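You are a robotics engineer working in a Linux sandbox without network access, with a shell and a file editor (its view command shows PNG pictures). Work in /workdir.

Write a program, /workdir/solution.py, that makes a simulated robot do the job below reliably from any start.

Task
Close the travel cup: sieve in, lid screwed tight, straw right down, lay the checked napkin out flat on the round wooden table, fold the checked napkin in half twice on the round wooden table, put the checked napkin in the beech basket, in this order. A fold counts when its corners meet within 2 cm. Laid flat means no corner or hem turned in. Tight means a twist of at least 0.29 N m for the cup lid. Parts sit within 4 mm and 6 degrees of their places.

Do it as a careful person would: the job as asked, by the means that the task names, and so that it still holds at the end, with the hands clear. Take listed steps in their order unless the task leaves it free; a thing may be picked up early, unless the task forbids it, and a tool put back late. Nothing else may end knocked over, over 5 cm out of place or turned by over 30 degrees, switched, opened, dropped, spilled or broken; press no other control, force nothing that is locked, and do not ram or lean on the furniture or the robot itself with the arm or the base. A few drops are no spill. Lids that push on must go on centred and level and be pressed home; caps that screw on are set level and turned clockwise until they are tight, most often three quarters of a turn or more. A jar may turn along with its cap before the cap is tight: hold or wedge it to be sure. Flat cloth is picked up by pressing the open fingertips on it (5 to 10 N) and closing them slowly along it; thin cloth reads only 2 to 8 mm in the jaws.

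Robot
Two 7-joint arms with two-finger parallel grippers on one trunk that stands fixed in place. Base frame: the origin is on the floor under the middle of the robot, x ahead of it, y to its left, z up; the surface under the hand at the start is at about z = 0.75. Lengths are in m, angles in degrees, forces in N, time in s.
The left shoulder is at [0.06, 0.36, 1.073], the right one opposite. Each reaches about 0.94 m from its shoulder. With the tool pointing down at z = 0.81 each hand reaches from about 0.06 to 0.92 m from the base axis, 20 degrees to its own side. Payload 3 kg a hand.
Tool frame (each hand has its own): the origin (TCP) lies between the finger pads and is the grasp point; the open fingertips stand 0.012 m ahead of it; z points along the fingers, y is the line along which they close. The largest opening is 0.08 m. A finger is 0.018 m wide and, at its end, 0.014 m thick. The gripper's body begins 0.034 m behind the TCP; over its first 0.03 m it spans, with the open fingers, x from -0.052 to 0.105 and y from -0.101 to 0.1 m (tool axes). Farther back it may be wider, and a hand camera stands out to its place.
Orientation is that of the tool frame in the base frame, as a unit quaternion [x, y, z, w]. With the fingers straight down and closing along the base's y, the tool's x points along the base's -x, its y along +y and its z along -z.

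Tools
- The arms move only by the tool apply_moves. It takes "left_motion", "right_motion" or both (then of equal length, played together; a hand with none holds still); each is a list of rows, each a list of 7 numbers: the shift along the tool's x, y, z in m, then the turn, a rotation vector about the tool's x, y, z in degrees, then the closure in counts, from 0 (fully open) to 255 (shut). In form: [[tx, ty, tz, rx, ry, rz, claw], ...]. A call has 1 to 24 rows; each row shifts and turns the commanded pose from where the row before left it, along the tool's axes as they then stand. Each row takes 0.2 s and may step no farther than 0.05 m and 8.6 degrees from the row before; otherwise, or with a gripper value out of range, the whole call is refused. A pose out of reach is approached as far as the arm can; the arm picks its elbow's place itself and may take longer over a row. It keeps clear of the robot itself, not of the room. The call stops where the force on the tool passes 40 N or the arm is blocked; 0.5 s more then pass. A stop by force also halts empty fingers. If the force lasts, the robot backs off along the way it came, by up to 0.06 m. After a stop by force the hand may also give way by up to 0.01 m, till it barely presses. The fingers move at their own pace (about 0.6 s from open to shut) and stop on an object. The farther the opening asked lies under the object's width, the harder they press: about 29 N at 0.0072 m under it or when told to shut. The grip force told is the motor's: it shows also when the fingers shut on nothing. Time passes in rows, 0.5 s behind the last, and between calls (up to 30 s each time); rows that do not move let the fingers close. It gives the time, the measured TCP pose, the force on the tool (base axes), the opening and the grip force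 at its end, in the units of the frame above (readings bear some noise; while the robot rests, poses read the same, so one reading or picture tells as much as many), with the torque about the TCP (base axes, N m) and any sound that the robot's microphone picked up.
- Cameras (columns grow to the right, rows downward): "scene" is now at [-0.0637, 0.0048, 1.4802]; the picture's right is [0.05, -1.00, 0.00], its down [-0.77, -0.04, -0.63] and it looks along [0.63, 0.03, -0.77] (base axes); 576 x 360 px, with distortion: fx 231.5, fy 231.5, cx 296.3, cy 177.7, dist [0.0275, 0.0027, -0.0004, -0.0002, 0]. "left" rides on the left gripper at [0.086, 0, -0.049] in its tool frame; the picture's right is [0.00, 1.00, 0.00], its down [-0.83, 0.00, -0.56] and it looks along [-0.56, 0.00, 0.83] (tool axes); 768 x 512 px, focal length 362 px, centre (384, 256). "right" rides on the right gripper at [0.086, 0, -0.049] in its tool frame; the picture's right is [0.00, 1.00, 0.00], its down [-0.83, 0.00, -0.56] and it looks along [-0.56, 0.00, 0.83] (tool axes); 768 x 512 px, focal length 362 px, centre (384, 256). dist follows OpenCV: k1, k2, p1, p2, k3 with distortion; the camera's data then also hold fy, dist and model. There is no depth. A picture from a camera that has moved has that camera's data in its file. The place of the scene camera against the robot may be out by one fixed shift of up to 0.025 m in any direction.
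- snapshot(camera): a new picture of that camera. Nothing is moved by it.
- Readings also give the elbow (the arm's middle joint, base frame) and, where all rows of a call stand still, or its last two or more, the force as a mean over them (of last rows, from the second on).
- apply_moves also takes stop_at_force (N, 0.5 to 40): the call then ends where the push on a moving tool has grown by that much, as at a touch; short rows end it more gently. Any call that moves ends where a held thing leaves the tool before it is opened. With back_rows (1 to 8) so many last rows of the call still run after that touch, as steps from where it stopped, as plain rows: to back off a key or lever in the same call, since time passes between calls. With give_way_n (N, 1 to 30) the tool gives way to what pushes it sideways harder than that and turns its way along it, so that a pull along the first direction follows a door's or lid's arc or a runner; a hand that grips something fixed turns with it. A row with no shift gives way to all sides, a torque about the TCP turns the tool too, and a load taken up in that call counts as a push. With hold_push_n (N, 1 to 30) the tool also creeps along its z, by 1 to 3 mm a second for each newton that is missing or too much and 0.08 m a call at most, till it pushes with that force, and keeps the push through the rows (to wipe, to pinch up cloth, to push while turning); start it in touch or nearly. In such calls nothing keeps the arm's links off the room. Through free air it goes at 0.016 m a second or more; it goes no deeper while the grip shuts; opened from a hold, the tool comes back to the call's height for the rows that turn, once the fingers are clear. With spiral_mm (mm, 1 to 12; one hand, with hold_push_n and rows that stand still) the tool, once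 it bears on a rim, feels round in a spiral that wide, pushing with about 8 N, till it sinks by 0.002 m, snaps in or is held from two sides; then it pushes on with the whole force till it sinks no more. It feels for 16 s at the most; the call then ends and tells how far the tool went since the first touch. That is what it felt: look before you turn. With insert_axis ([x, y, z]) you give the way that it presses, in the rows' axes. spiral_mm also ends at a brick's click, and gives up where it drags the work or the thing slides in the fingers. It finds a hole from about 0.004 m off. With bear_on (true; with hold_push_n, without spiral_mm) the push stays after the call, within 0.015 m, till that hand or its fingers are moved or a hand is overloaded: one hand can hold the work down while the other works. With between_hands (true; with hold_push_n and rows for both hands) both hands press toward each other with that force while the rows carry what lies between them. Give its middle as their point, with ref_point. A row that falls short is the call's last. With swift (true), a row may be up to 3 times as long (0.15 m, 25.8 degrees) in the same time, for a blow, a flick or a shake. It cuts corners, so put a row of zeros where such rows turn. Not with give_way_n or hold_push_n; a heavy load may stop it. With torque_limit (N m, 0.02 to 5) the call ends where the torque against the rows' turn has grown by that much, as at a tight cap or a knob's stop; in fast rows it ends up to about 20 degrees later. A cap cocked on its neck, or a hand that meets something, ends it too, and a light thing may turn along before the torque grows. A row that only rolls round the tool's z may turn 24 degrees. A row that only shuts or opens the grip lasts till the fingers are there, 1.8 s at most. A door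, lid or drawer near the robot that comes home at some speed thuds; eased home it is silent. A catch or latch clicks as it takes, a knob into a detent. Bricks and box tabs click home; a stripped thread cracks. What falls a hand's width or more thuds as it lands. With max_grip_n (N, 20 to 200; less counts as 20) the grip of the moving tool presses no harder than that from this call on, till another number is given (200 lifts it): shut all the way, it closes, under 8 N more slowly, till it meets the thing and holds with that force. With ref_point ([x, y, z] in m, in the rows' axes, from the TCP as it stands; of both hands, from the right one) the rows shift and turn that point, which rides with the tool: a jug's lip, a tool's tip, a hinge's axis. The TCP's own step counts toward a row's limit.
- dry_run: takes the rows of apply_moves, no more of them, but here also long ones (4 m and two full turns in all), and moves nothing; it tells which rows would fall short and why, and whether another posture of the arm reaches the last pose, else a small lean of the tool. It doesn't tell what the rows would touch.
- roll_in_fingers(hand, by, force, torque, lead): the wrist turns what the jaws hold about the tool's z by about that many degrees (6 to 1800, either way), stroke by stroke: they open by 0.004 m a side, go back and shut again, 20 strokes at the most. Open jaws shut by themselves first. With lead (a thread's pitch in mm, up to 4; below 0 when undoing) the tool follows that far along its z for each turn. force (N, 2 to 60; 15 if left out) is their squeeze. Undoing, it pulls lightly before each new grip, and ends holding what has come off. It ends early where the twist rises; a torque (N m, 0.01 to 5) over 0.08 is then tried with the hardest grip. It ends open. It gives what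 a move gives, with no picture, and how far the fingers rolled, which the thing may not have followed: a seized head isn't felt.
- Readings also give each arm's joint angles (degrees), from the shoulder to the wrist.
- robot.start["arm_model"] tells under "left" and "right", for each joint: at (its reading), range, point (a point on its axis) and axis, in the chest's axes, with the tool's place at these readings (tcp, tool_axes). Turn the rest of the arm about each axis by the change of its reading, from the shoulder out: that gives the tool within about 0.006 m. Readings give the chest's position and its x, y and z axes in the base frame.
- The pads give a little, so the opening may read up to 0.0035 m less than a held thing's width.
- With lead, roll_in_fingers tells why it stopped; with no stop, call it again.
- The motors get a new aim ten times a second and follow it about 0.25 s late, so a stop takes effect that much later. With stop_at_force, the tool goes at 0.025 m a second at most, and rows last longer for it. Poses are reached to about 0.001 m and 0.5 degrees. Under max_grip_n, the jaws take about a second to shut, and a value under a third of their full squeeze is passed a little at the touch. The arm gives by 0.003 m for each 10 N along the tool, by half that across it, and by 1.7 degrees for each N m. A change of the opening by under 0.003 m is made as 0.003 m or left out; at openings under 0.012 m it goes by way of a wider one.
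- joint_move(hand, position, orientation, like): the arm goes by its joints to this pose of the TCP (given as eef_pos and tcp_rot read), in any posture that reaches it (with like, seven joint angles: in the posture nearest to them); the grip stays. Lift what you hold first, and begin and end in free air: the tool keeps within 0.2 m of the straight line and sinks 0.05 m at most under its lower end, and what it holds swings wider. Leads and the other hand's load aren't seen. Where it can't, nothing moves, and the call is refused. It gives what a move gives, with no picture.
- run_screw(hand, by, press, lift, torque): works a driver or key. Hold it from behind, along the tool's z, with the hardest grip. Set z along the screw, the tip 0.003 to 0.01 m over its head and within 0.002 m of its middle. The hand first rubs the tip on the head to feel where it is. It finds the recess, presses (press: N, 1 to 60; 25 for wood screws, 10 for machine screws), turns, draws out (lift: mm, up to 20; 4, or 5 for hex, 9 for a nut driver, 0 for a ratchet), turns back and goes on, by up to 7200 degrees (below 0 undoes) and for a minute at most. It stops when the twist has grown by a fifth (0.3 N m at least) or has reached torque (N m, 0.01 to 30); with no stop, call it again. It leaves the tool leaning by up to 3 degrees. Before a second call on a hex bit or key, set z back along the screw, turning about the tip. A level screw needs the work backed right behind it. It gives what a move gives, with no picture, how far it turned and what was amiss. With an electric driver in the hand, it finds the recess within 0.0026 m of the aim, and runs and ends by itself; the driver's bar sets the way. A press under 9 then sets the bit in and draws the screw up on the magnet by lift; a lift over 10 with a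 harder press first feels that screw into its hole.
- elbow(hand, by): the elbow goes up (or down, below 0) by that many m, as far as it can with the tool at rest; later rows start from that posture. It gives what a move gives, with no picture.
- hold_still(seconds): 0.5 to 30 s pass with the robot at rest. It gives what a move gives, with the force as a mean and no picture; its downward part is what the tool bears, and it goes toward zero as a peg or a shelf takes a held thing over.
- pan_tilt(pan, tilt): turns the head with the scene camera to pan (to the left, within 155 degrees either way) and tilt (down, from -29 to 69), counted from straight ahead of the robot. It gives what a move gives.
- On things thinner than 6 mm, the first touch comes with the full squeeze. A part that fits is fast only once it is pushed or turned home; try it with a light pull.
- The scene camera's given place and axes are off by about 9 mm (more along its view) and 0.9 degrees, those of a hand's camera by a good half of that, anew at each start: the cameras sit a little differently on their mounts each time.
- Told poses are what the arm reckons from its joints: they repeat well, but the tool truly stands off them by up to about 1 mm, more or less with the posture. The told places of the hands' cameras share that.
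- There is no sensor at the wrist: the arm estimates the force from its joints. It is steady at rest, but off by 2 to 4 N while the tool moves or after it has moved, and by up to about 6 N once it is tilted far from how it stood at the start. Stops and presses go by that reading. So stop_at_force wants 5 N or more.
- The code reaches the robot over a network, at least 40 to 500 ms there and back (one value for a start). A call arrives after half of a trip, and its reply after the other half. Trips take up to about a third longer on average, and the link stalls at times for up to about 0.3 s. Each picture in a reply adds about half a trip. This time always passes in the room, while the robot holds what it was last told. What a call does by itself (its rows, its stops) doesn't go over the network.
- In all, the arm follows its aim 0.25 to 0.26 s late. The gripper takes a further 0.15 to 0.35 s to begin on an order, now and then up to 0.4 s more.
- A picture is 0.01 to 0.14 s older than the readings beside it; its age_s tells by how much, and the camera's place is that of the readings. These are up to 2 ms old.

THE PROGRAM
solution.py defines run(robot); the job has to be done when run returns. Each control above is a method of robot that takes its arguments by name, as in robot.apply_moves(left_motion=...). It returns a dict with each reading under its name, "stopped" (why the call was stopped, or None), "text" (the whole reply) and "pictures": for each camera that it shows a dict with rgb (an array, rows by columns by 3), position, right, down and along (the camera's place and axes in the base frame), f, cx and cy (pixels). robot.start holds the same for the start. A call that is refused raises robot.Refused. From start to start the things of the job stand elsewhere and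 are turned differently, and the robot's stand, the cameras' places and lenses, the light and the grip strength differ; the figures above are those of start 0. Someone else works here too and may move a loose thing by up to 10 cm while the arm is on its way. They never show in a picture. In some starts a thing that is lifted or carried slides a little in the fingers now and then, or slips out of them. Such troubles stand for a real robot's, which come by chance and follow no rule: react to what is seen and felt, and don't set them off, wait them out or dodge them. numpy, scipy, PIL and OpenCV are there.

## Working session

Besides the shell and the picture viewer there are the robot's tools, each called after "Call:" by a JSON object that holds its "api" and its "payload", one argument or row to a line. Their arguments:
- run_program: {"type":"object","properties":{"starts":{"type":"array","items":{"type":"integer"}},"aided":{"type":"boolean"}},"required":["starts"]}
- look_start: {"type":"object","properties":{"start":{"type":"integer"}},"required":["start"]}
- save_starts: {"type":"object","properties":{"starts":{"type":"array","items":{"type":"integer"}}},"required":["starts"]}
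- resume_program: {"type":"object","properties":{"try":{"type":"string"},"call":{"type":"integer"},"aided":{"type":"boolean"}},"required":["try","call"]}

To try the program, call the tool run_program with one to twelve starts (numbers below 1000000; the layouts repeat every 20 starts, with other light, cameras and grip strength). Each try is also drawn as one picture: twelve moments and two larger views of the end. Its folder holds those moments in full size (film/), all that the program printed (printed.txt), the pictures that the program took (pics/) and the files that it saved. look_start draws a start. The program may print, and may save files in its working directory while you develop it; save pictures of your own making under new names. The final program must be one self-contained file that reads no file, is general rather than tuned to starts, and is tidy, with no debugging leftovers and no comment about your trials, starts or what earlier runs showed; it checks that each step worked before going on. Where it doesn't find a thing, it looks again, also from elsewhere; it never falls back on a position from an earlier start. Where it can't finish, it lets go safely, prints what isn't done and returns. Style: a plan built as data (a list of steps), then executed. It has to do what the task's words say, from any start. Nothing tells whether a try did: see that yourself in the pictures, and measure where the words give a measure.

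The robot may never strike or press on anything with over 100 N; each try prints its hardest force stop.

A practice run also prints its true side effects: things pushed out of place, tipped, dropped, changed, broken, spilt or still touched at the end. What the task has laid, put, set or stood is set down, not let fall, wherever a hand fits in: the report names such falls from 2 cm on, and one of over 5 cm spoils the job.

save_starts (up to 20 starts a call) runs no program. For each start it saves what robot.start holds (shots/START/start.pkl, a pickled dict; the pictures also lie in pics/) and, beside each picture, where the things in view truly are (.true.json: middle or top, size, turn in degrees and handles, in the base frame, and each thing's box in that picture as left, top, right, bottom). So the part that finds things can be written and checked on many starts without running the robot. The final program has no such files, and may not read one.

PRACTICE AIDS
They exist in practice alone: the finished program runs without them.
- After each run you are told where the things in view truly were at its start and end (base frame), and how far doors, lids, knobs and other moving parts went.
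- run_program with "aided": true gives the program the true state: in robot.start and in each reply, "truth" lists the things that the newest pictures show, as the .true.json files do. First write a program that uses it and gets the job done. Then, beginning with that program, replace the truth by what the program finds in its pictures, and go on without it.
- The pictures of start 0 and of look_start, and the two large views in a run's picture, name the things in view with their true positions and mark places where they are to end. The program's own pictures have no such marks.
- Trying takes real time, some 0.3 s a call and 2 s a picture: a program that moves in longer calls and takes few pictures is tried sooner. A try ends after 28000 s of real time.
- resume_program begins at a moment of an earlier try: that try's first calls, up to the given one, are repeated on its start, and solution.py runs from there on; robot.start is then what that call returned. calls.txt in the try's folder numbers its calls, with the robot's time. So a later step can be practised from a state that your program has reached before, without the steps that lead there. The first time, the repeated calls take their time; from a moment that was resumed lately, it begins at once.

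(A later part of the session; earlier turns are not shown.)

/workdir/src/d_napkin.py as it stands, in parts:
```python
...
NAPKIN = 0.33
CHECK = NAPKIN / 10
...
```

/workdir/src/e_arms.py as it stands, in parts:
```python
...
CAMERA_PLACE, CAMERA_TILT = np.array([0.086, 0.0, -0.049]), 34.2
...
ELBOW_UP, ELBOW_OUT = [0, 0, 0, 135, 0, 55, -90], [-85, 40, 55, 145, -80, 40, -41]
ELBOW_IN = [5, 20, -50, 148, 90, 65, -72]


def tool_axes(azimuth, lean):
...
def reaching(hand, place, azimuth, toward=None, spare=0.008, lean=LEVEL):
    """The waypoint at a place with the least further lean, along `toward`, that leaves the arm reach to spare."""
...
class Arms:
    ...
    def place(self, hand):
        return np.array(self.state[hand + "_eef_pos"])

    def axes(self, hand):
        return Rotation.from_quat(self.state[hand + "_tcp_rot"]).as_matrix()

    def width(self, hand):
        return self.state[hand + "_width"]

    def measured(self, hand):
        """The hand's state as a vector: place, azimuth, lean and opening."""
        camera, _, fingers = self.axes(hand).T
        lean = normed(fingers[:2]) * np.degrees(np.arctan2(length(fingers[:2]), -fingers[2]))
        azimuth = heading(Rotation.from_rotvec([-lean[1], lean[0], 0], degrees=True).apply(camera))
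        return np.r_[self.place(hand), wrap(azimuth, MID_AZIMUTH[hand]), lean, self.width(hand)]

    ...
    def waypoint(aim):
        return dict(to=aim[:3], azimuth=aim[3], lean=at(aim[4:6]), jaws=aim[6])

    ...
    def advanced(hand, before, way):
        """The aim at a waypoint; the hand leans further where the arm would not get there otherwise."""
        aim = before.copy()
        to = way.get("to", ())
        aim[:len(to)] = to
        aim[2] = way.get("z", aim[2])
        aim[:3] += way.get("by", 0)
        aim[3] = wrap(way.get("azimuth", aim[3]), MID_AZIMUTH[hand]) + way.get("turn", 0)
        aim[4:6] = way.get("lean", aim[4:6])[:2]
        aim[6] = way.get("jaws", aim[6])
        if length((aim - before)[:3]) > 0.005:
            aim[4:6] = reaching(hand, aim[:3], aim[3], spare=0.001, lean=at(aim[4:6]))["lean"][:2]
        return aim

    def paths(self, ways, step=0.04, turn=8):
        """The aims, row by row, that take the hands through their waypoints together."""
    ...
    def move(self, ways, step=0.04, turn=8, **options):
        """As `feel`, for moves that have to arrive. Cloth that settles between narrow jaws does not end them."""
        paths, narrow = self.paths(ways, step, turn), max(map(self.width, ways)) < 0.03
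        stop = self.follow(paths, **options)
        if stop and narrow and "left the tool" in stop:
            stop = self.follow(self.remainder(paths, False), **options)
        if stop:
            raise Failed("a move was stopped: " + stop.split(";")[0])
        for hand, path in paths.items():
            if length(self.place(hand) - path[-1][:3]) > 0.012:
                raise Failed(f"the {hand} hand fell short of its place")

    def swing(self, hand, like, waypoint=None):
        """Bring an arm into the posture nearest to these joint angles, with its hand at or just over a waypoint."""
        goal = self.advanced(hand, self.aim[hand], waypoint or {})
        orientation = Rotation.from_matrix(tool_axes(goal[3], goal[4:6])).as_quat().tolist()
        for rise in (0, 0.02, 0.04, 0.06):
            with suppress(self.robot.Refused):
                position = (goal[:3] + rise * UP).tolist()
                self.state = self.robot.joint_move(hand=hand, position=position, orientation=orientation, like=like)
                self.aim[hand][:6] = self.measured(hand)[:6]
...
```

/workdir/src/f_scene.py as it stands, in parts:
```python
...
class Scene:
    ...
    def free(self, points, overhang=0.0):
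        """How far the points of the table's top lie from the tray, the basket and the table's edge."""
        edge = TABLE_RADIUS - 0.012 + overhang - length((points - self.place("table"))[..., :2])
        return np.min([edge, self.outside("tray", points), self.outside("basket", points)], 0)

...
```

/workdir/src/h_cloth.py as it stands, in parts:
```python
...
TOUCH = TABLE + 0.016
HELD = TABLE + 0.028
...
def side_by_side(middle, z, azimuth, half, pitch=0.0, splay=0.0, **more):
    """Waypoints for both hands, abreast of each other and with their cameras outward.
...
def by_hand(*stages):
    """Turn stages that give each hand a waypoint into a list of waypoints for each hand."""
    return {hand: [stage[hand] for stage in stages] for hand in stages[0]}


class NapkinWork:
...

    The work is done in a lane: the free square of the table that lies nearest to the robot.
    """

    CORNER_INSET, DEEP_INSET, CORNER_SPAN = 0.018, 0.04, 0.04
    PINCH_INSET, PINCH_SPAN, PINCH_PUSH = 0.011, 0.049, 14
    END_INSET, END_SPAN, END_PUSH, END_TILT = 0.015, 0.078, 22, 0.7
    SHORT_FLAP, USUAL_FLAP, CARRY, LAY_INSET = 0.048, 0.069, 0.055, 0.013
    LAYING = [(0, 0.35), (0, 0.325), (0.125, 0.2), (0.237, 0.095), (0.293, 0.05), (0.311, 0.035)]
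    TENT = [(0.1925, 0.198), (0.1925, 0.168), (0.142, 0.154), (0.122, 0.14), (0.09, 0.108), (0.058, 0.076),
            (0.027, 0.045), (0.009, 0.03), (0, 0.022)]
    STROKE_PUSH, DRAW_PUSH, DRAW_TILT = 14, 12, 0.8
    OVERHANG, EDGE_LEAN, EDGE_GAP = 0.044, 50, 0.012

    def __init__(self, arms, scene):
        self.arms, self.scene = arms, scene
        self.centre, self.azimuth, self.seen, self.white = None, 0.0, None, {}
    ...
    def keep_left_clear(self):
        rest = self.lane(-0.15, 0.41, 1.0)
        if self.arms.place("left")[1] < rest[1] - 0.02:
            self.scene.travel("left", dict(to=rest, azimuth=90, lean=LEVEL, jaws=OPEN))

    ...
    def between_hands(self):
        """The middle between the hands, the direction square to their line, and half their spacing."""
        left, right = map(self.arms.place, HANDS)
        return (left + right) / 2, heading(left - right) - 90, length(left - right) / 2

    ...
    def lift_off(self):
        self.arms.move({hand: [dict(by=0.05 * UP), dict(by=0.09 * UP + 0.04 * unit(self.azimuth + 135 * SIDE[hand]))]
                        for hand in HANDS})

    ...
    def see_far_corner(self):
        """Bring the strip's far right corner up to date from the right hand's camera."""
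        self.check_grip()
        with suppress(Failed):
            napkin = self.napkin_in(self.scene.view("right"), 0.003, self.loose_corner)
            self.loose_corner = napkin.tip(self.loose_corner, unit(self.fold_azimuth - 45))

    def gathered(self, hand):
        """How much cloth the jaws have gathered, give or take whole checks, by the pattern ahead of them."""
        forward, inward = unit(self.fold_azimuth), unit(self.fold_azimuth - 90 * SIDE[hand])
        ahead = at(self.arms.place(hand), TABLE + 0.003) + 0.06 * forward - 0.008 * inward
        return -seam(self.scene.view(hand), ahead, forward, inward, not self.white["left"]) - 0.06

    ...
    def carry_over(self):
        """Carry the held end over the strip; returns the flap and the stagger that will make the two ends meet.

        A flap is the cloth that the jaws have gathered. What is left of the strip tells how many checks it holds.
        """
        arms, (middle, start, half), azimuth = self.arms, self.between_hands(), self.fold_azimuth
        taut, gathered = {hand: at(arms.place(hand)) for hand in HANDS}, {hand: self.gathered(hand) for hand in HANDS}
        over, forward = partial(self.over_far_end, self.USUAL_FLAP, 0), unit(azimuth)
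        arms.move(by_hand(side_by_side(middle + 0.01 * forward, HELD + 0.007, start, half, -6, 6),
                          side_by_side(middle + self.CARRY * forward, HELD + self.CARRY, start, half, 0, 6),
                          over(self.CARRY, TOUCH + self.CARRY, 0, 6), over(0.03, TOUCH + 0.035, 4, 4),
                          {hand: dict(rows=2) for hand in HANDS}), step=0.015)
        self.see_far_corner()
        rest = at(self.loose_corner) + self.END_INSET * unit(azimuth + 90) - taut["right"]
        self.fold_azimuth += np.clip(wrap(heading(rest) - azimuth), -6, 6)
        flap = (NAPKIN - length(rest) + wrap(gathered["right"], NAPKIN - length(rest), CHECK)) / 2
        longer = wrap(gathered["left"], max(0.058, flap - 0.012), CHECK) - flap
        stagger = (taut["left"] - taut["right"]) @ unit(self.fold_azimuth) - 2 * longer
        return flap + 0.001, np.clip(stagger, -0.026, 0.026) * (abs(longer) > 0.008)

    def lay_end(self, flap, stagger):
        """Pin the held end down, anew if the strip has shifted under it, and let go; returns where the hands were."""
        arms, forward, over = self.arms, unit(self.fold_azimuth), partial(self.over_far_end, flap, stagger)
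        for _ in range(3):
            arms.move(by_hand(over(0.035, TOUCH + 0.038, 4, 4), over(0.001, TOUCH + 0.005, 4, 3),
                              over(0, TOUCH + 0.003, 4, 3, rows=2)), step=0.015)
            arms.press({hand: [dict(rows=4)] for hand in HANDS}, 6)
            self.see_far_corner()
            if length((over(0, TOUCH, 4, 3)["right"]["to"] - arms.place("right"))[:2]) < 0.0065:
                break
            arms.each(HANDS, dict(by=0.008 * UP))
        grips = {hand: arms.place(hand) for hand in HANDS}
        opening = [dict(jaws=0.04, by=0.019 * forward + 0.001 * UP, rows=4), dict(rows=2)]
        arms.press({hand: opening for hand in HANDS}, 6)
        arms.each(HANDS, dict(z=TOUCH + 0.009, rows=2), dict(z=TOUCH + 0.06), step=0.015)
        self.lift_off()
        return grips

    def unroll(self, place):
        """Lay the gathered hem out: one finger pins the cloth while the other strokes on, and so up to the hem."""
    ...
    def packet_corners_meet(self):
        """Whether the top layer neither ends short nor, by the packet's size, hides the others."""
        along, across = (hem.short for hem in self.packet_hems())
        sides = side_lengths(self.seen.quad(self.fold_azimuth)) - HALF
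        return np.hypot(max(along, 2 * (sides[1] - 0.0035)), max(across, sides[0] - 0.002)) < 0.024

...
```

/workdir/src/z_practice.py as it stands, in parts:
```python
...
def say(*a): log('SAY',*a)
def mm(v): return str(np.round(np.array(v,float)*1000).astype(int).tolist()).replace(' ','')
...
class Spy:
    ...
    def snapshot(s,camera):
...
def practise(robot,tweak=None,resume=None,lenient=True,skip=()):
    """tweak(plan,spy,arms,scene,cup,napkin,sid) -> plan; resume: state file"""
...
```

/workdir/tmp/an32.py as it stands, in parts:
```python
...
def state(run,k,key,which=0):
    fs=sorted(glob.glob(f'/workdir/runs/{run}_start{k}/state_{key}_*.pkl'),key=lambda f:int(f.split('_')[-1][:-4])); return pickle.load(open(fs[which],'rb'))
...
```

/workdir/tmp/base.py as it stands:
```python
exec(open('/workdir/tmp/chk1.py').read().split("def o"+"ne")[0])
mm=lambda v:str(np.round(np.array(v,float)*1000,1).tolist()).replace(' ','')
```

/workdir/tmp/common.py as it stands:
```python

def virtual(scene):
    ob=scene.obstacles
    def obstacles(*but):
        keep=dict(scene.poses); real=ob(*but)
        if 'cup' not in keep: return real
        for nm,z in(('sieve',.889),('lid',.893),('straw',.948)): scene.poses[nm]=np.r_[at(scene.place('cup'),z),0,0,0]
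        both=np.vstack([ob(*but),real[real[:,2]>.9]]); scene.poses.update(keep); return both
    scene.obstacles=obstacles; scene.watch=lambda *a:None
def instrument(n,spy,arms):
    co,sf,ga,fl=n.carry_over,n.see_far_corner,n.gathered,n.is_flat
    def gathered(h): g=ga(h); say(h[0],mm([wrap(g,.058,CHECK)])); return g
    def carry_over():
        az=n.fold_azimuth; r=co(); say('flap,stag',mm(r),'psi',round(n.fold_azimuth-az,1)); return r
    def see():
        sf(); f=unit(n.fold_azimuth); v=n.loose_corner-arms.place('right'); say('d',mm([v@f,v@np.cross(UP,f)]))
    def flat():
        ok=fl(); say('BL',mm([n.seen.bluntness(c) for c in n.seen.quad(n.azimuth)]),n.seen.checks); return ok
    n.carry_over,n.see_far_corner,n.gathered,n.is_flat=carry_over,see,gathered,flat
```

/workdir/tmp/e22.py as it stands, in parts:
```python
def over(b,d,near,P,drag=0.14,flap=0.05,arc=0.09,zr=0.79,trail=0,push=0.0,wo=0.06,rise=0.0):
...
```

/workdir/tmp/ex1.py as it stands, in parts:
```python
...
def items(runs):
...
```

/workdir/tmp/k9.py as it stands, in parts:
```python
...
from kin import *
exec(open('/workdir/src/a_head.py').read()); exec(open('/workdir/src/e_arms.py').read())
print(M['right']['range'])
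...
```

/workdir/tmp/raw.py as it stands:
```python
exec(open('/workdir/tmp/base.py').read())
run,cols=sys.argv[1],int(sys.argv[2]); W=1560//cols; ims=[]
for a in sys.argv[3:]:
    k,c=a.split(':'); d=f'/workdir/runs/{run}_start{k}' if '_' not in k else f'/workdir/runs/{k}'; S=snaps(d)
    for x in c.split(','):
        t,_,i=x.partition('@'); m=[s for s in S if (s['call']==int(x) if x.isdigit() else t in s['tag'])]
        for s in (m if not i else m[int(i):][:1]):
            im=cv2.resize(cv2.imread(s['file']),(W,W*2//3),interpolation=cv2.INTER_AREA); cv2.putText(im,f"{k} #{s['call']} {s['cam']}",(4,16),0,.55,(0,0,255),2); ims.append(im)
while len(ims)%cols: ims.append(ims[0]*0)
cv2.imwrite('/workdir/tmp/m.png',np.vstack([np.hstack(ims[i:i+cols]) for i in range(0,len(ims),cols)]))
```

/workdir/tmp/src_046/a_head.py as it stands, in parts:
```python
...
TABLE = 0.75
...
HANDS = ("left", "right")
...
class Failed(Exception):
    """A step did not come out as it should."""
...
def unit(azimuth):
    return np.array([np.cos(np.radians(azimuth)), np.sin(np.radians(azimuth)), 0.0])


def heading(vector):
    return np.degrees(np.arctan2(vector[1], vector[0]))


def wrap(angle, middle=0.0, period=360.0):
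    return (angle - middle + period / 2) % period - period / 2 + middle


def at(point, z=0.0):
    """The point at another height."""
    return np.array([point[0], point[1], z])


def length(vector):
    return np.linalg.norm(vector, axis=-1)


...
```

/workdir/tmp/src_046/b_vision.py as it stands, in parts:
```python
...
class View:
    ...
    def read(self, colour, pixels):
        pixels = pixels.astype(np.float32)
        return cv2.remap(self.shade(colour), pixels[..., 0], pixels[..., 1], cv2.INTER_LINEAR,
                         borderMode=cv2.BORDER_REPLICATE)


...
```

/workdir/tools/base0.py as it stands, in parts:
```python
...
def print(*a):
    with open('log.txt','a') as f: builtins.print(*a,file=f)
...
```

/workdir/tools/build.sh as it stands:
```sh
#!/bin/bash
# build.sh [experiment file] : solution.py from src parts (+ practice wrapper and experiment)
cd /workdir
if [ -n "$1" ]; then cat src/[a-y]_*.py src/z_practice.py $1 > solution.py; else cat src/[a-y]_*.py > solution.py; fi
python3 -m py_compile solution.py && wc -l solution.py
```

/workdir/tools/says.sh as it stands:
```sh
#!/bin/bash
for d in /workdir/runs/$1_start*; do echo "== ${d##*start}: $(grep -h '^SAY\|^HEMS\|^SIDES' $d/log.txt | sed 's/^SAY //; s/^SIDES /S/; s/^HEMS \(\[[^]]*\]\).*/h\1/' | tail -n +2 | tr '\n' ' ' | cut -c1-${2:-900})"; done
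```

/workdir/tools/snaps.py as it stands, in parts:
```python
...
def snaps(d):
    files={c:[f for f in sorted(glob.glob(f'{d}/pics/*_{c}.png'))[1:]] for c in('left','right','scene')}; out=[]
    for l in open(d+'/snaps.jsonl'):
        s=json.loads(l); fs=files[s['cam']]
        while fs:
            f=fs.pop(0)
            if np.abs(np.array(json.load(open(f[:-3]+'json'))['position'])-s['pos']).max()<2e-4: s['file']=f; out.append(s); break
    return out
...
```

```bash
cd /workdir; cp -r src tmp/src_050; python3 - <<'E'
p='src/h_cloth.py'; s=open(p).read()
s=s.replace("return np.hypot(max(along, 2 * (sides[1] - 0.0035)), max(across, sides[0] - 0.002)) < 0.024",
"return np.hypot(max(along, sides[1] + sides[3] - 0.007), max(across, sides[0] - 0.002)) < 0.022")
open(p,'w').write(s)
p='src/e_arms.py'; s=open(p).read()
s=s.replace("aim[4:6] = reaching(hand, aim[:3], aim[3], spare=0.001, lean","aim[4:6] = reaching(hand, aim[:3], aim[3], spare=0.0025, lean")
s=s.replace('''        for hand, path in paths.items():
            if length(self.place(hand) - path[-1][:3]) > 0.012:
                raise Failed(f"the {hand} hand fell short of its place")
''','''        for hand, path in paths.items():
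            if length(self.place(hand) - path[-1][:3]) > 0.012 and not self.unlock(hand, path[-1]):
                raise Failed(f"the {hand} hand fell short of its place")

    def unlock(self, hand, aim):
        """An arm that has stretched past straight cannot draw back; bend it by its joints if its hand is free."""
        angles = list(self.state[hand + "_joint angles"])
        locked = angles[3] < STRAIGHT and self.width(hand) > 0.03 and min(self.place(hand)[2], aim[2]) > TABLE + 0.09
        if locked:
            self.swing(hand, [angles[0], angles[1] - 25, 0, 60, 0, *angles[5:]], self.waypoint(aim))
        return locked
''')
s=s.replace('''ELBOW_IN = [5, 20, -50, 148, 90, 65, -72]
''','''ELBOW_IN = [5, 20, -50, 148, 90, 65, -72]
STRAIGHT = 26  # the angle of an elbow at which its arm reaches farthest
''')
open(p,'w').write(s)
E
ls runs/050_start413/state_* runs/050_start409/state_*; cat tmp/x48.py | sed -n '/def tweak/,$p'; grep -n "STEP\|#20[0-9] " runs/050_start409/log.txt | tail -n 14 | cut -c1-100; python3 - <<'E'
import json
for k in (409,413):
  for l in open(f'/workdir/runs/050_start{k}/snaps.jsonl'):
    s=json.loads(l)
    if 'gathered' in s['tag']: print(k,s['call'],s['left_eef_pos'],s['right_eef_pos'],s['left_tcp_rot'],s['right_tcp_rot'])
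E
sed -n '200,210p' runs/050_start409/calls.txt | cut -c1-150
```

```text
runs/050_start409/state_find_0.pkl
runs/050_start409/state_first_182.pkl
runs/050_start409/state_flat_128.pkl
runs/050_start409/state_lid_45.pkl
runs/050_start409/state_once_168.pkl
runs/050_start409/state_second_246.pkl
runs/050_start409/state_second_251.pkl
runs/050_start409/state_sieve_30.pkl
runs/050_start409/state_straw_106.pkl
runs/050_start409/state_tight_60.pkl
runs/050_start409/state_twice_186.pkl
runs/050_start413/state_find_0.pkl
runs/050_start413/state_first_205.pkl
runs/050_start413/state_first_239.pkl
runs/050_start413/state_first_241.pkl
runs/050_start413/state_flat_144.pkl
runs/050_start413/state_lid_45.pkl
runs/050_start413/state_once_184.pkl
runs/050_start413/state_sieve_30.pkl
runs/050_start413/state_straw_122.pkl
runs/050_start413/state_tight_68.pkl
runs/050_start413/state_twice_209.pkl
def tweak(plan,spy,arms,scene,cup,n,sid):
    carry=n.carry
    def slow(*keys,**k):
        if len(keys)<6: return carry(*keys,**k)
        for i,(a,b) in enumerate(zip(keys,keys[1:])):
            if i<8:
                spy.snapshot('scene'); spy.snapshot('left'); l,r=arms.place('left')-spy.O,arms.place('right')-spy.O
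                say(i,'z',mm([l[2]-TABLE]),'A',mm(spy.T[0]-at(l,TABLE)),'D',mm(spy.T[3]-at(l,TABLE)),'B',mm(spy.T[1]-at(r,TABLE)),'C',mm(spy.T[2]-at(r,TABLE)))
            carry(a,b,**k)
    n.carry=slow
    def once(): n.look(); n.fold_once()
    return [s._replace(do=once) for s in plan if 'once' in s.name]
SKIP=()
def run(robot): practise(robot,tweak,resume='/workdir/runs/047_start310/state_once_199.pkl',lenient=True,skip=SKIP)
194:STEP even out the napkin's first fold 182
205:STEP fold the napkin twice 186
219:#200 t434 land<take_up<scoop l[399,-280,768] F[0,2,0] T0.03 w0.08 g0 q[40,54,20,86,-25,44,-17] r
220:#201 t436 land<take_up<scoop l[399,-280,763] F[-4,6,10] T-0.17 w0.08 g0 q[40,55,20,85,-25,44,-17
221:#202 t440 take_up<scoop<take_end l[436,-283,763] F[-4,1,21] T-0.01 w0.0056 g21 q[39,58,20,78,-24
222:#203 t442 take_up<scoop<take_end l[436,-279,770] F[1,-1,-2] T0.06 w0.0024 g41 q[38,57,20,79,-24,
223:#204 t444 take_end<fold_twice<_run_code l[320,-284,778] F[0,-1,-1] T0.01 w0.0024 g41 q[38,48,25,
224:#205 PIC left gathered<gathered<carry_over [[605,-433,758],[342,-430,789],[338,-417,766],[601,-4
226:#206 PIC right gathered<gathered<carry_over [[605,-433,758],[343,-430,789],[338,-417,766],[601,-
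228:#207 t449 carry_over<carry_over<fold_twice l[501,-280,801] F[1,0,0] T-0.06 w0.0024 g41 q[36,59,2
229:#208 PIC right see_far_corner<see<carry_over [[605,-433,757],[508,-429,812],[509,-416,789],[601,
232:#209 t452 lay_end<fold_twice<_run_code l[562,-277,770] F[-2,-2,2] T-0.06 w0.0024 g41 q[38,74,19,
274:STEP even out the napkin's second fold 246
285:STEP even out the napkin's second fold 251
409 205 [0.3704, -0.2341, 0.7778] [0.3898, -0.371, 0.7785] [0.654, 0.753, -0.072, 0.009] [0.753, -0.655, -0.052, 0.021]
409 206 [0.3704, -0.2341, 0.7778] [0.3898, -0.371, 0.7785] [0.654, 0.753, -0.072, 0.009] [0.753, -0.655, -0.052, 0.021]
413 228 [0.3927, -0.2313, 0.7777] [0.4034, -0.3708, 0.7781] [0.676, 0.733, -0.073, 0.004] [0.736, -0.675, -0.056, 0.022]
413 229 [0.3927, -0.2313, 0.7777] [0.4034, -0.3708, 0.7781] [0.676, 0.733, -0.073, 0.004] [0.736, -0.675, -0.056, 0.022]
200 434.4 s apply_moves
201 435.9 s apply_moves
202 440.2 s apply_moves
203 441.6 s apply_moves
204 444.1 s apply_moves
205 444.4 s snapshot
206 444.7 s snapshot
207 449.2 s apply_moves
208 449.4 s snapshot
209 452.0 s apply_moves
210 453.5 s apply_moves
```

```bash
cd /workdir; cat tmp/common.py - > tmp/x49.py <<'E'
def tweak(plan,spy,arms,scene,cup,n,sid):
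    instrument(n,spy,arms); spy.cup=False
    for h in HANDS: arms.aim[h]=arms.measured(h); arms.aim[h][6]=0 if arms.width(h)<.02 else .04
    n.elbow=ELBOW_OUT
    def finish(grips):
        n.keep_left_clear()
        for share in (0.5, 0.96, 0): n.unroll((1 - share) * grips["right"] + share * grips["left"])
    def locked():
        n.fold_azimuth=-2.5; n.loose_corner=np.array([.617,-.447,.753])+spy.O
        n.lift_off(); finish({'left':np.array([.579,-.293,.768])+spy.O,'right':np.array([.551,-.431,.771])+spy.O})
    def probe():
        n.fold_azimuth=2.1; n.loose_corner=np.array([.603,-.432,.753])+spy.O
        taut={h:arms.waypoint(arms.aim[h].copy()) for h in HANDS}; middle,start,half=n.between_hands()
        for trial,(st,steep) in enumerate(((1,0),(0,0),(1,1))):
            flap,stagger=n.carry_over(); over=partial(n.over_far_end,flap,stagger*st); f=unit(n.fold_azimuth)
            spy.snapshot('left')
            way=[over(0.035, TOUCH + 0.038, 4, 4), over(0.001, TOUCH + (0.03 if steep else 0.005), 4, 3), over(0, TOUCH + 0.003, 4, 3, rows=2)]
            for w in way:
                arms.move(by_hand(w),step=.015); spy.snapshot('right'); say('T',trial,mm(spy.T[0]),mm(arms.place('right')-spy.O))
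            spy.snapshot('left'); n.see_far_corner()
            arms.move(by_hand(over(0.035, TOUCH + 0.038, 4, 4),over(n.CARRY+.01, TOUCH + n.CARRY+.02, 0, 6),side_by_side(middle + n.CARRY * f, HELD + n.CARRY, start, half, 0, 6),side_by_side(middle + .01 * f, HELD + .007, start, half, -6, 6),taut),step=.015)
            n.loose_corner=np.array([.603,-.432,.753])+spy.O
        finish(n.lay_end(*n.carry_over()))
    return [s._replace(do=locked if arms.width('left')>.02 else probe) for s in plan if 'twice' in s.name]
SKIP=()
def run(robot):
    k='413/state_twice_209' if robot.start['left_width']>.02 else '409/state_twice_186'
    practise(robot,tweak,resume=f'/workdir/runs/050_start{k}.pkl',lenient=True,skip=SKIP)
E
tools/build.sh tmp/x49.py
```

```text
2131 solution.py
```

Call:
{"api": "resume_program", "payload": {
  "try": "050_start409",
  "call": 204,
  "aided": true
}}

```text
start 409: the program ran to its end; ended at 581 s after 84 calls; force stops 0; side effects: none; picture: runs/051_start409/film.png
truly, at the start (base frame, m): travel cup middle [0.661, -0.091, 0.814], turned -90.0 degrees; pip sieve middle [0.758, -0.093, 0.773], turned -90.0 degrees; drinking straw middle [0.761, -0.006, 0.849], turned -90.0 degrees; cup lid middle [0.661, -0.004, 0.774], turned -90.0 degrees; checked napkin middle [0.598, -0.329, 0.767], its own corners [[0.7, -0.27, 0.752], [0.692, -0.36, 0.751], [0.613, -0.484, 0.751], [0.507, -0.289, 0.752]], 32% lying open; round wooden table top [0.883, -0.331, 0.75], turned -90.0 degrees; beech basket inside top [0.701, -0.606, 0.755], turned -90.0 degrees; cup tray middle [0.706, -0.051, 0.772], turned -90.0 degrees
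truly, at the end (base frame, m): travel cup middle [0.661, -0.09, 0.814], turned -90.0 degrees; drinking straw middle [0.661, -0.09, 0.853], turned -90.0 degrees; cup lid middle [0.661, -0.09, 0.883], turned 6.0 degrees; checked napkin middle [0.611, -0.307, 0.752], its own corners [[0.684, -0.385, 0.752], [0.705, -0.376, 0.755], [0.707, -0.369, 0.757], [0.68, -0.383, 0.751]], 27% lying open; round wooden table top [0.883, -0.331, 0.75], turned -90.0 degrees; beech basket inside top [0.701, -0.606, 0.755], turned -90.0 degrees; cup tray middle [0.706, -0.051, 0.772], turned -90.0 degrees; beech basket middle [0.701, -0.606, 0.77], turned -90.0 degrees
```

Call:
{"api": "resume_program", "payload": {
  "try": "050_start413",
  "call": 236,
  "aided": true
}}

```text
start 413: the program ran to its end; ended at 520 s after 3 calls; force stops 0; side effects: none; picture: runs/052_start413/film.png
truly, at the start (base frame, m): travel cup middle [0.661, -0.091, 0.814], turned -90.0 degrees; pip sieve middle [0.758, -0.093, 0.773], turned -90.0 degrees; drinking straw middle [0.761, -0.006, 0.849], turned -90.0 degrees; cup lid middle [0.661, -0.004, 0.774], turned -90.0 degrees; checked napkin middle [0.598, -0.329, 0.767], its own corners [[0.7, -0.27, 0.752], [0.692, -0.36, 0.751], [0.613, -0.484, 0.751], [0.507, -0.289, 0.752]], 32% lying open; round wooden table top [0.883, -0.331, 0.75], turned -90.0 degrees; beech basket inside top [0.701, -0.606, 0.755], turned -90.0 degrees; cup tray middle [0.706, -0.051, 0.772], turned -90.0 degrees
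truly, at the end (base frame, m): travel cup middle [0.666, -0.077, 0.814], turned -88.0 degrees; pip sieve middle [0.665, -0.077, 0.869], turned -88.0 degrees; drinking straw middle [0.666, -0.077, 0.853], turned -90.0 degrees; cup lid middle [0.666, -0.077, 0.883], turned 2.0 degrees; checked napkin middle [0.593, -0.315, 0.754], its own corners [[0.672, -0.394, 0.751], [0.605, -0.393, 0.764], [0.595, -0.381, 0.763], [0.669, -0.389, 0.751]], 24% lying open; round wooden table top [0.883, -0.331, 0.75], turned -90.0 degrees; beech basket inside top [0.701, -0.606, 0.755], turned -90.0 degrees; beech basket middle [0.701, -0.606, 0.77], turned -90.0 degrees; cup tray middle [0.706, -0.051, 0.772], turned -90.0 degrees
```

```bash
cd /workdir; ls -d runs/05*; for r in 051 052; do tools/says.sh $r 1500; done
```

```text
runs/050_start400
runs/050_start401
runs/050_start405
runs/050_start406
runs/050_start409
runs/050_start410
runs/050_start411
runs/050_start413
runs/050_start414
runs/050_start415
runs/050_start416
runs/050_start425
runs/051_start409
runs/052_start413
== 409: undone 0 t 444 l [45] r [67] d [106,-7] flap,stag [64,23] psi 0.3 T 0 [606,-433,757] [512,-415,804] T 0 [615,-431,756] [544,-414,771] T 0 [616,-432,755] [546,-413,770] d [73,-15] l [51] r [67] d [106,-7] flap,stag [65,13] psi -0.1 T 1 [604,-433,758] [510,-416,804] T 1 [603,-434,757] [544,-414,773] T 1 [599,-436,757] [543,-415,767] d [59,-15] l [51] r [72] d [95,-11] flap,stag [73,23] psi -1.1 T 2 [596,-437,757] [492,-418,804] T 2 [596,-436,757] [526,-418,796] T 2 [596,-436,757] [526,-417,770] d [76,-11] l [54] r [73] d [96,-11] flap,stag [73,20] psi 0.0 d [86,-8] d [77,-18] d [81,-15] F2 31 [4,-2,1],[25,7,4],[27,14,6] 0.764 [630,-433] undone 0 t 581 
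== 413: undone 0 t 513 Could not fold the napkin twice: the right hand fell short of its place undone 1 t 520 
```

```bash
cd /workdir; cat runs/052_start413/log.txt | cut -c1-330; python3 - <<'E'
import json
print([(s['call'],s['cam']) for s in map(json.loads,open('/workdir/runs/051_start409/snaps.jsonl'))])
E
python3 tmp/raw.py 051 3 409:191,193,197,198,200,204,206,210,211
```

```text
SAY 9
SAY undone 0 t 513
STEP fold the napkin twice 209
#210 t514 lift_off<locked<_run_code l[600,-295,874] F[-3,0,1] T0.07 w0.0403 g0 q[43,90,52,6,-53,72,-45] r[560,-441,906] F[3,1,1] T0.2 w0.0397 g0 q[-80,73,88,123,-79,76,-45]  left hand out of reach, approached as far as the arm can: row 3 (row 3: joint 4 at its end (1 is at the shoulder); short by 0.034 m and 0.0 degrees)
#211 t517 swing<unlock<lift_off l[570,-265,964] F[-1,0,-1] T0.0 w0.0403 g0 q[34,47,18,70,-17,50,-39] 
Traceback (most recent call last):
  File "solution.py", line 2068, in do
    try: step.do()
         ~~~~~~~^^
  File "solution.py", line 2113, in locked
    n.lift_off(); finish({'left':np.array([.579,-.293,.768])+spy.O,'right':np.array([.551,-.431,.771])+spy.O})
    ~~~~~~~~~~^^
  File "solution.py", line 1487, in lift_off
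    self.arms.move({hand: [dict(by=0.05 * UP), dict(by=0.09 * UP + 0.04 * unit(self.azimuth + 135 * SIDE[hand]))]
    ~~~~~~~~~~~~~~^^^^^^^^^^^^^^^^^^^^^^^^^^^^^^^^^^^^^^^^^^^^^^^^^^^^^^^^^^^^^^^^^^^^^^^^^^^^^^^^^^^^^^^^^^^^^^^
  File "solution.py", line 782, in move
    raise Failed(f"the {hand} hand fell short of its place")
<run_path>.Failed: the right hand fell short of its place

SAY Could not fold the napkin twice: the right hand fell short of its place
#212 t520 let_go<_run_code<_run_module_as_main l[570,-265,964] F[-1,0,0] T0.09 w0.0502 g0 q[34,47,18,70,-17,50,-39] r[560,-441,906] F[2,0,1] T0.13 w0.0496 g0 q[-80,73,88,123,-79,76,-45] 
SAY undone 1 t 520
[(187, 'left'), (188, 'right'), (190, 'right'), (191, 'left'), (193, 'right'), (195, 'right'), (197, 'right'), (198, 'left'), (199, 'right'), (201, 'left'), (202, 'right'), (204, 'right'), (205, 'left'), (207, 'right'), (209, 'right'), (211, 'right'), (212, 'left'), (213, 'right'), (215, 'left'), (216, 'right'), (218, 'right'), (219, 'left'), (221, 'right'), (223, 'right'), (225, 'right'), (226, 'left'), (227, 'right'), (229, 'left'), (230, 'right'), (232, 'right'), (235, 'right'), (239, 'right'), (243, 'right'), (270, 'right')]Traceback (most recent call last):
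  File "/workdir/tmp/raw.py", line 10, in <module>
    cv2.imwrite('/workdir/tmp/m.png',np.vstack([np.hstack(ims[i:i+cols]) for i in range(0,len(ims),cols)]))
                                     ~~~~~~~~~^^^^^^^^^^^^^^^^^^^^^^^^^^^^^^^^^^^^^^^^^^^^^^^^^^^^^^^^^^^^
    return _nx.concatenate(arrs, 0, dtype=dtype, casting=casting)
           ~~~~~~~~~~~~~~~^^^^^^^^^^^^^^^^^^^^^^^^^^^^^^^^^^^^^^^
ValueError: need at least one array to concatenate
```

```bash
cd /workdir; cat tmp/base.py | head -30; ls runs/051_start409/pics | head -50 | tr '\n' ' '
```

```text
exec(open('/workdir/tmp/chk1.py').read().split("def o"+"ne")[0])
mm=lambda v:str(np.round(np.array(v,float)*1000,1).tolist()).replace(' ','')
244_left.json 244_left.png 245_right.json 245_right.png 248_right.json 248_right.png 249_left.json 249_left.png 251_right.json 251_right.png 253_right.json 253_right.png 255_right.json 255_right.png 256_left.json 256_left.png 257_right.json 257_right.png 259_left.json 259_left.png 260_right.json 260_right.png 262_right.json 262_right.png 263_left.json 263_left.png 265_right.json 265_right.png 267_right.json 267_right.png 269_right.json 269_right.png 270_left.json 270_left.png 271_right.json 271_right.png 274_left.json 274_left.png 275_right.json 275_right.png 277_right.json 277_right.png 278_left.json 278_left.png 280_right.json 280_right.png 282_right.json 282_right.png 284_right.json 284_right.png 
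```

```bash
cd /workdir; grep -n "def snaps" -A14 tmp/chk1.py; grep -n "def view_of" -A8 tmp/chk1.py; python3 - <<'E'
import cv2,numpy as np,glob
ims=[]
for n in (249,251,255,256,263,265,269,270,278):
    f=glob.glob(f'/workdir/runs/051_start409/pics/{n}_*.png')[0]; im=cv2.resize(cv2.imread(f),(520,346),interpolation=cv2.INTER_AREA); cv2.putText(im,f[-13:],(4,16),0,.55,(0,0,255),2); ims.append(im)
cv2.imwrite('/workdir/tmp/m.png',np.vstack([np.hstack(ims[i:i+3]) for i in (0,3,6)]))
E
```

```text
(no output)
```

View /workdir/tmp/m.png

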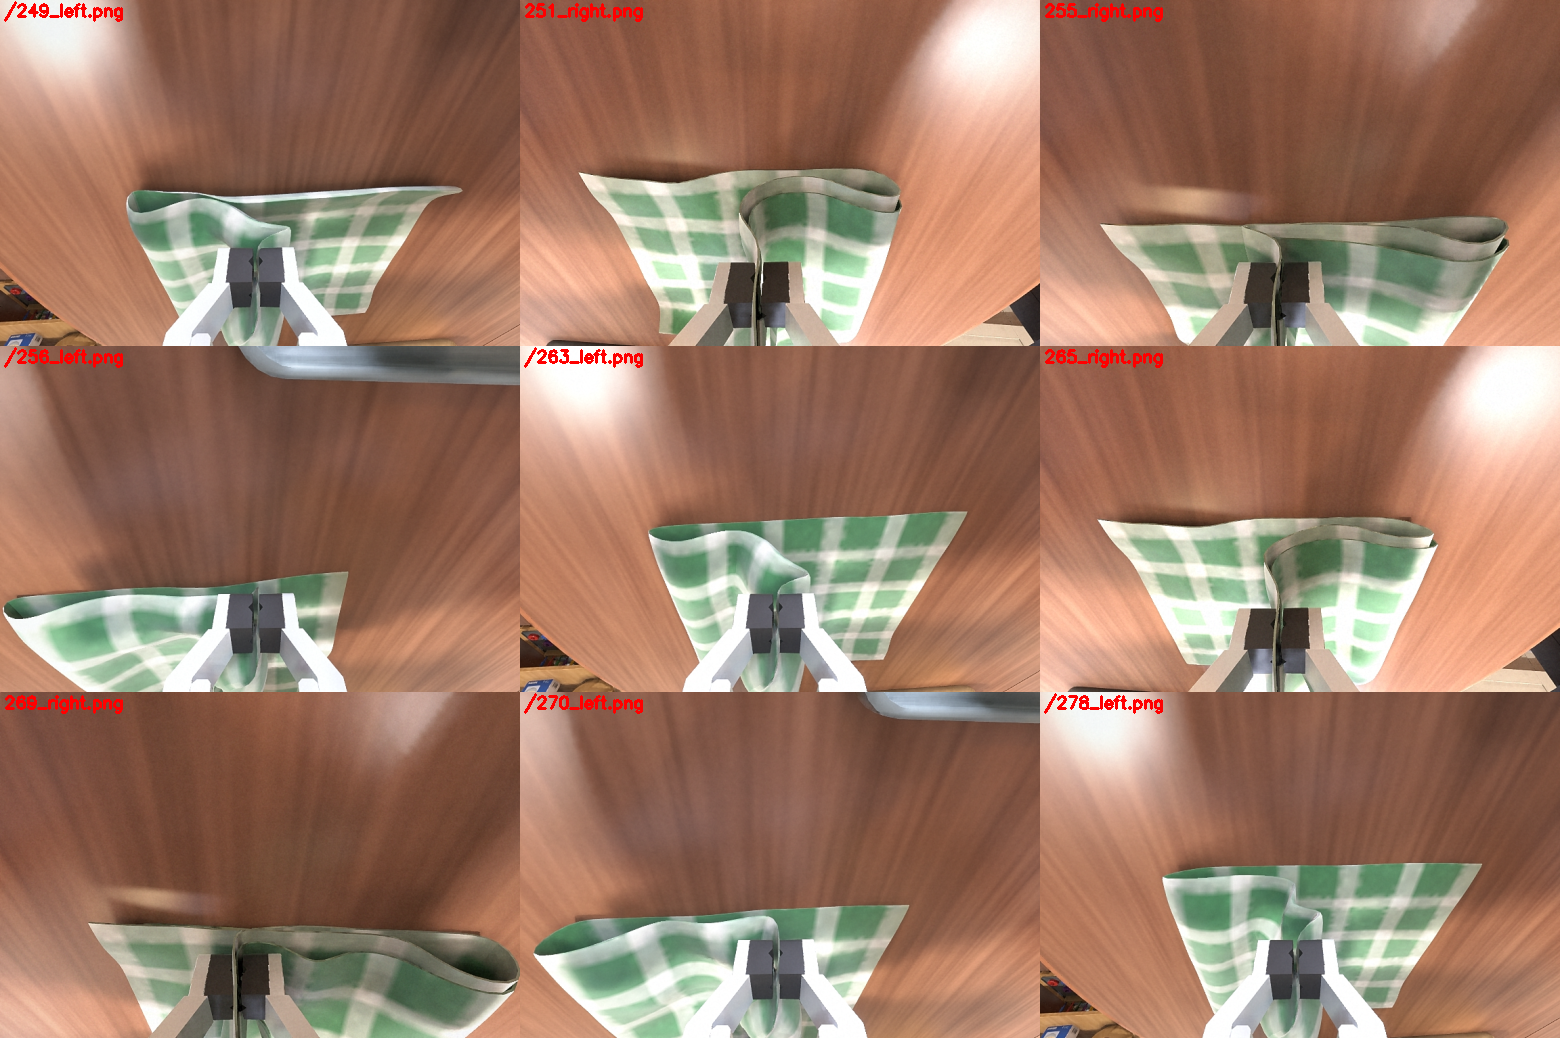

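```bash
cd /workdir; for r in 044 045 047 050; do for d in runs/${r}_start*; do grep -h '^SAY' $d/log.txt | sed 's/^SAY //' | tr '\n' ' ' | grep -o ' l \[.*F2 [0-9]* [^ ]*' | sed 's/ 0\.7[0-9]* \[[-0-9,]*\] F2.*//; s/ 0\.7[0-9]* \[[-0-9,]*\] Could.*//' | sed "s|^|${d##*/}|" | cut -c1-170; done; done
```

```text
047_start301 l [66] r [51] d [107,23] flap,stag [50,-20] psi 6.0 d [50,-12] F2 13 [8,-8,0],[5,-5,11],[0,-5,9]
047_start302 l [69] r [67] d [100,-9] flap,stag [66,0] psi 0.5 d [66,-13] F2 8 [3,-7,1],[4,-6,1],[-1,-5,2]
047_start303 l [61] r [51] d [99,-6] flap,stag [50,-8] psi 0.6 d [50,-13] F2 10 [2,-8,0],[4,-3,8],[-1,-4,7]
047_start304 l [65] r [67] d [98,-16] flap,stag [67,0] psi -1.1 d [67,-15] F2 7 [2,-6,0],[0,-7,1],[-3,-6,2]
047_start307 l [61] r [51] d [104,9] flap,stag [51,-11] psi 3.7 d [51,-12] F2 17 [4,-7,0],[5,1,3],[-1,8,5]
047_start308 l [65] r [66] d [99,-11] flap,stag [67,0] psi -0.1 d [67,-13] F2 9 [3,-6,0],[3,-8,1],[-1,-7,2]
047_start310 l [69] r [59] d [93,-13] flap,stag [63,0] psi 0.2 d [70,-5] d [62,-19] F2 74 [50,-55,0],[54,-38,0],[55,-43,0]
047_start312 l [47] r [67] d [102,-6] flap,stag [66,20] psi 0.6 d [68,-12] F2 12 [6,-5,0],[7,-10,1],[7,-2,3]
047_start315 l [65] r [66] d [97,-12] flap,stag [65,0] psi -0.3 d [64,-15] F2 8 [4,-2,0],[5,-6,1],[3,-3,3]
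047_start317 l [67] r [67] d [96,-9] flap,stag [67,0] psi 0.3 d [68,-13] F2 8 [5,-6,0],[2,-8,1],[0,-5,2]
050_start400 l [67] r [66] d [109,3] flap,stag [61,0] psi 2.4 d [52,-16] d [58,-14] F2 19 [10,-5,0],[19,0,0],[16,1,1]
050_start401 l [67] r [67] d [96,-7] flap,stag [67,0] psi -0.2 d [68,-12] F2 11 [4,-5,0],[2,-11,0],[-1,-8,2]
050_start405 l [71] r [51] d [101,-2] flap,stag [50,-23] psi 3.1 d [51,-13] F2 10 [4,-2,1],[3,5,8],[-1,4,6]
050_start406 l [69] r [66] d [97,-13] flap,stag [66,0] psi -0.6 d [68,-14] F2 9 [4,-8,0],[2,-8,1],[-1,-6,2]
050_start409 l [45] r [67] d [102,-10] flap,stag [64,23] psi -0.3 d [75,-12] d [72,-15] d [72,-12] F2 31 [4,-3,1],[30,3,6],[27,10,4]
050_start410 l [67] r [67] d [99,-8] flap,stag [67,0] psi 0.1 d [68,-13] F2 8 [5,-3,0],[3,-6,3],[-2,-4,4]
050_start411 l [66] r [65] d [99,-11] flap,stag [65,0] psi 0.2 d [65,-14] F2 12 [3,-7,0],[4,-11,1],[-1,-8,2]
050_start414 l [63] r [67] d [98,-6] flap,stag [65,0] psi 0.5 d [67,-12] F2 7 [4,-3,0],[6,-4,1],[0,-4,2]
050_start415 l [68] r [66] d [96,-14] flap,stag [66,0] psi -0.7 d [68,-12] F2 5 [3,-2,1],[2,-5,1],[0,-3,2]
050_start416 l [63] r [67] d [95,-22] flap,stag [67,0] psi -2.8 d [67,-12] F2 13 [4,-8,0],[2,-13,1],[0,-11,2]
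050_start425 l [69] r [67] d [95,-14] flap,stag [67,0] psi -0.4 d [67,-11] F2 5 [1,-2,1],[1,-1,2],[-3,0,3]
```

```bash
cd /workdir; python3 - <<'E'
p='src/h_cloth.py'; s=open(p).read()
old=s[s.index('        rest = at(self.loose_corner) + self.END_INSET'):s.index('    def lay_end')]
new='''        start = taut["right"] - self.END_INSET * unit(azimuth + 90)
        missing = NAPKIN - length(at(self.loose_corner) - start)
        flap = 0.25 * missing + 0.75 * wrap(gathered["right"], missing, CHECK)
        # A corner that curls up seems farther from the camera than the cloth allows.
        sight = at(self.loose_corner - arms.place("right") - arms.axes("right") @ CAMERA_PLACE)
        self.loose_corner = self.loose_corner - max(flap - missing, 0) * sight / (sight @ forward)
        self.fold_azimuth += np.clip(wrap(heading(self.loose_corner - start) - azimuth), -6, 6)
        longer = wrap(gathered["left"], max(0.058, flap - 0.012), CHECK) - flap
        stagger = (taut["left"] - taut["right"]) @ unit(self.fold_azimuth) - 2 * longer
        return flap + 0.001, np.clip(stagger, *self.STAGGERS) * (abs(longer) > 0.008)

'''
s=s.replace(old,new)
s=s.replace('''        arms, (middle, start, half), azimuth = self.arms, self.between_hands(), self.fold_azimuth
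        taut, gathered''','''        arms, (middle, yaw, half), azimuth = self.arms, self.between_hands(), self.fold_azimuth
        taut, gathered''')
s=s.replace('''HELD + 0.007, start, half, -6, 6),
                          side_by_side(middle + self.CARRY * forward, HELD + self.CARRY, start, half, 0, 6),''','''HELD + 0.007, yaw, half, -6, 6),
                          side_by_side(middle + self.CARRY * forward, HELD + self.CARRY, yaw, half, 0, 6),''')
s=s.replace('''    LAYING = [''','''    STAGGERS = (-0.026, 0.011)  # a left hand farther ahead than this drags the fold along
    LAYING = [''',1)
open(p,'w').write(s)
p='src/e_arms.py'; s=open(p).read()
old=s[s.index('        for hand, path in paths.items():\n            if length(self.place(hand) - path[-1][:3]) > 0.012 and'):s.index('    def unlock')]
new='''        short = [hand for hand, path in paths.items() if length(self.place(hand) - path[-1][:3]) > 0.012]
        if any(self.unlock(hand, paths[hand][-1]) for hand in short):
            self.move({hand: [self.waypoint(paths[hand][-1])] for hand in short})
        elif short:
            raise Failed(f"the {short[0]} hand fell short of its place")

'''
s=s.replace(old,new); open(p,'w').write(s)
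E
grep -n "def at\b" -A4 src/a_head.py; grep -n "def at(" -A4 src/a_head.py; grep -n "STEP\|stopped" runs/050_start410/log.txt | cut -c1-235 | sed 's/the force on the tool passed its limit at//; s/(the readings.*//'
```

```text
43:def at(point, z=0.0):
44-    """The point at another height."""
45-    return np.array([point[0], point[1], z])
46-
47-
43:def at(point, z=0.0):
44-    """The point at another height."""
45-    return np.array([point[0], point[1], z])
46-
47-
2:STEP find the things 0
33:STEP put the sieve in 30
45:#42 t97 lower<seat<_run_code r[611,-142,892] F[0,0,0] T0.02 w0.0444 g18 q[17,17,18,127,-8,38,-99] stopped in row 5 (right hand): the force on the tool changed by as much as was asked
49:STEP set the lid on 45
61:#57 t124 lower<seat<_run_code r[611,-142,891] F[-2,-1,0] T0.06 w0.0602 g31 q[15,17,20,127,-9,38,-88] stopped in row 5 (right hand): the force on the tool changed by as much as was asked
65:STEP screw the lid tight 60
103:#98 t208 screw_lid<_run_code<_run_module_as_main r[610,-143,888] F[-2,1,0] T-0.14 w0.06 g31 q[12,18,23,127,-11,37,-140] stopped in row 7 (right hand): the torque grew by the amount asked
115:#110 t227 screw_lid<_run_code<_run_module_as_main r[610,-143,889] F[1,-2,-1] T-0.39 w0.06 g31 q[9,18,26,127,-12,38,-152] stopped in row 3 (right hand): the torque grew by the amount asked
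127:#122 t246 screw_lid<_run_code<_run_module_as_main r[610,-142,889] F[0,0,0] T-0.29 w0.0604 g30 q[9,18,26,127,-13,37,-154] stopped in row 2 (right hand): the torque grew by the amount asked
139:#134 t264 screw_lid<_run_code<_run_module_as_main r[611,-143,889] F[-1,0,-1] T-0.25 w0.0604 g31 q[9,18,26,127,-13,38,-153] stopped in row 3 (right hand): the torque grew by the amount asked
153:STEP put the straw right down 146
170:#163 t316 lower<insert_straw<_run_code r[611,-142,929] F[-1,0,1] T-0.02 w0.0074 g25 q[20,12,16,126,-5,42,-51] stopped in row 15 (right hand): the force on the tool changed by as much as was asked
176:STEP lay the napkin out flat 168
181:#173 t341 land<slide<draw_out r[461,-360,764] F[2,0,0] T0.07 w0.0116 g0 q[17,15,-2,167,-15,-2,14] stopped in row 4 (right hand):  40 N 
220:STEP fold the napkin once 210
223:#213 t432 land<slide<draw_within_reach r[442,-369,766] F[1,-1,0] T-0.07 w0.0783 g0 q[19,13,4,169,22,0,1] stopped in row 4 (right hand):  40 N 
225:#215 t434 slide<draw_within_reach<fold_once r[432,-368,764] F[-3,0,5] T0.0 w0.0784 g0 q[18,13,6,170,23,-1,1] stopped in row 1 (right hand):  40 N 
237:    raise Failed("a move was stopped: " + stop.split(";")[0])
238:<run_path>.Failed: a move was stopped: stopped in row 1 (right hand):  40 N 
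240:SAY Could not fold the napkin once: a move was stopped: stopped in row 1 (right hand):  40 N 
245:STEP lay the napkin out flat 218
255:#228 t463 land<take_up<scoop r[402,-511,769] F[2,-3,6] T0.12 w0.0399 g0 q[41,20,-55,164,71,46,-171] stopped in row 4 (right hand):  40 N 
269:    raise Failed("a move was stopped: " + stop.split(";")[0])
270:<run_path>.Failed: a move was stopped: stopped in row 4 (right hand):  40 N 
272:SAY Could not lay the napkin out flat: a move was stopped: stopped in row 4 (right hand):  40 N 
274:STEP lay the napkin out flat 229
285:#240 t495 land<take_up<scoop r[404,-514,769] F[1,-2,0] T0.1 w0.0398 g0 q[34,17,-49,164,70,44,-170] stopped in row 4 (right hand):  40 N 
299:    raise Failed("a move was stopped: " + stop.split(";")[0])
300:<run_path>.Failed: a move was stopped: stopped in row 4 (right hand):  40 N 
302:SAY Could not lay the napkin out flat: a move was stopped: stopped in row 4 (right hand):  40 N 
304:STEP lay the napkin out flat 241
317:#254 t529 take_up<scoop<take_corner r[412,-518,768] F[1,-1,2] T0.13 w0.0165 g0 q[26,14,-39,164,66,36,-168] stopped in row 5 (right hand):  40 N 
318:#255 t531 take_up<scoop<take_corner r[419,-518,768] F[3,-2,1] T0.2 w0.0018 g26 q[25,15,-38,163,67,36,-168] stopped in row 4 (right hand):  40 N 
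319:#256 t532 take_up<scoop<take_corner r[419,-517,768] F[2,-2,1] T0.05 w0.0018 g19 q[25,15,-38,163,67,36,-169] stopped in row 4 (right hand):  40 N 
320:#257 t534 take_up<scoop<take_corner r[420,-517,768] F[1,-1,-1] T0.18 w0.0018 g19 q[25,15,-38,163,68,35,-169] stopped in row 3 (right hand):  40 N 
347:STEP lay the napkin out flat 281
359:#293 t616 take_up<scoop<take_corner r[429,-520,768] F[0,-2,-1] T0.05 w0.0018 g30 q[-2,12,-10,164,58,25,-159] stopped in row 9 (right hand):  43 N 
360:#294 t618 take_up<scoop<take_corner r[429,-520,768] F[1,-1,0] T0.06 w0.0019 g19 q[-2,11,-10,164,58,25,-159] stopped in row 4 (right hand):  40 N 
361:#295 t619 take_up<scoop<take_corner r[430,-519,767] F[-1,-3,0] T-0.07 w0.0019 g19 q[-2,11,-10,164,59,24,-160] stopped in row 4 (right hand):  40 N 
362:#296 t621 take_up<scoop<take_corner r[430,-519,767] F[2,0,0] T0.01 w0.0019 g19 q[-2,12,-10,164,60,24,-160] stopped in row 4 (right hand):  40 N 
385:STEP fold the napkin once 317
405:STEP even out the napkin's first fold 335
416:STEP fold the napkin twice 339
420:#343 t748 land<slide<glide r[474,-366,764] F[-2,0,4] T0.03 w0.08 g0 q[14,15,0,165,-10,-1,-160] stopped in row 4 (right hand):  40 N 
421:#344 t750 slide<glide<turn_strip r[478,-365,764] F[0,0,2] T0.13 w0.08 g0 q[16,16,0,165,-3,0,-148] stopped in row 7 (right hand):  40 N 
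422:#345 t751 slide<glide<turn_strip r[487,-365,764] F[0,0,1] T-0.04 w0.08 g0 q[16,16,0,163,-2,1,-146] stopped in row 3 (right hand):  40 N 
423:#346 t753 slide<glide<turn_strip r[503,-366,764] F[-1,-2,1] T-0.02 w0.08 g0 q[15,17,0,161,0,2,-143] stopped in row 4 (right hand):  40 N 
476:STEP even out the napkin's second fold 392
485:STEP put the napkin in the basket 396
494:#405 t901 slide<glide<slide_to_edge r[436,-553,765] F[1,1,-1] T0.02 w0.08 g0 q[-20,13,5,170,14,0,15] stopped in row 16 (right hand):  40 N 
513:STEP even out the stowed napkin 422
```

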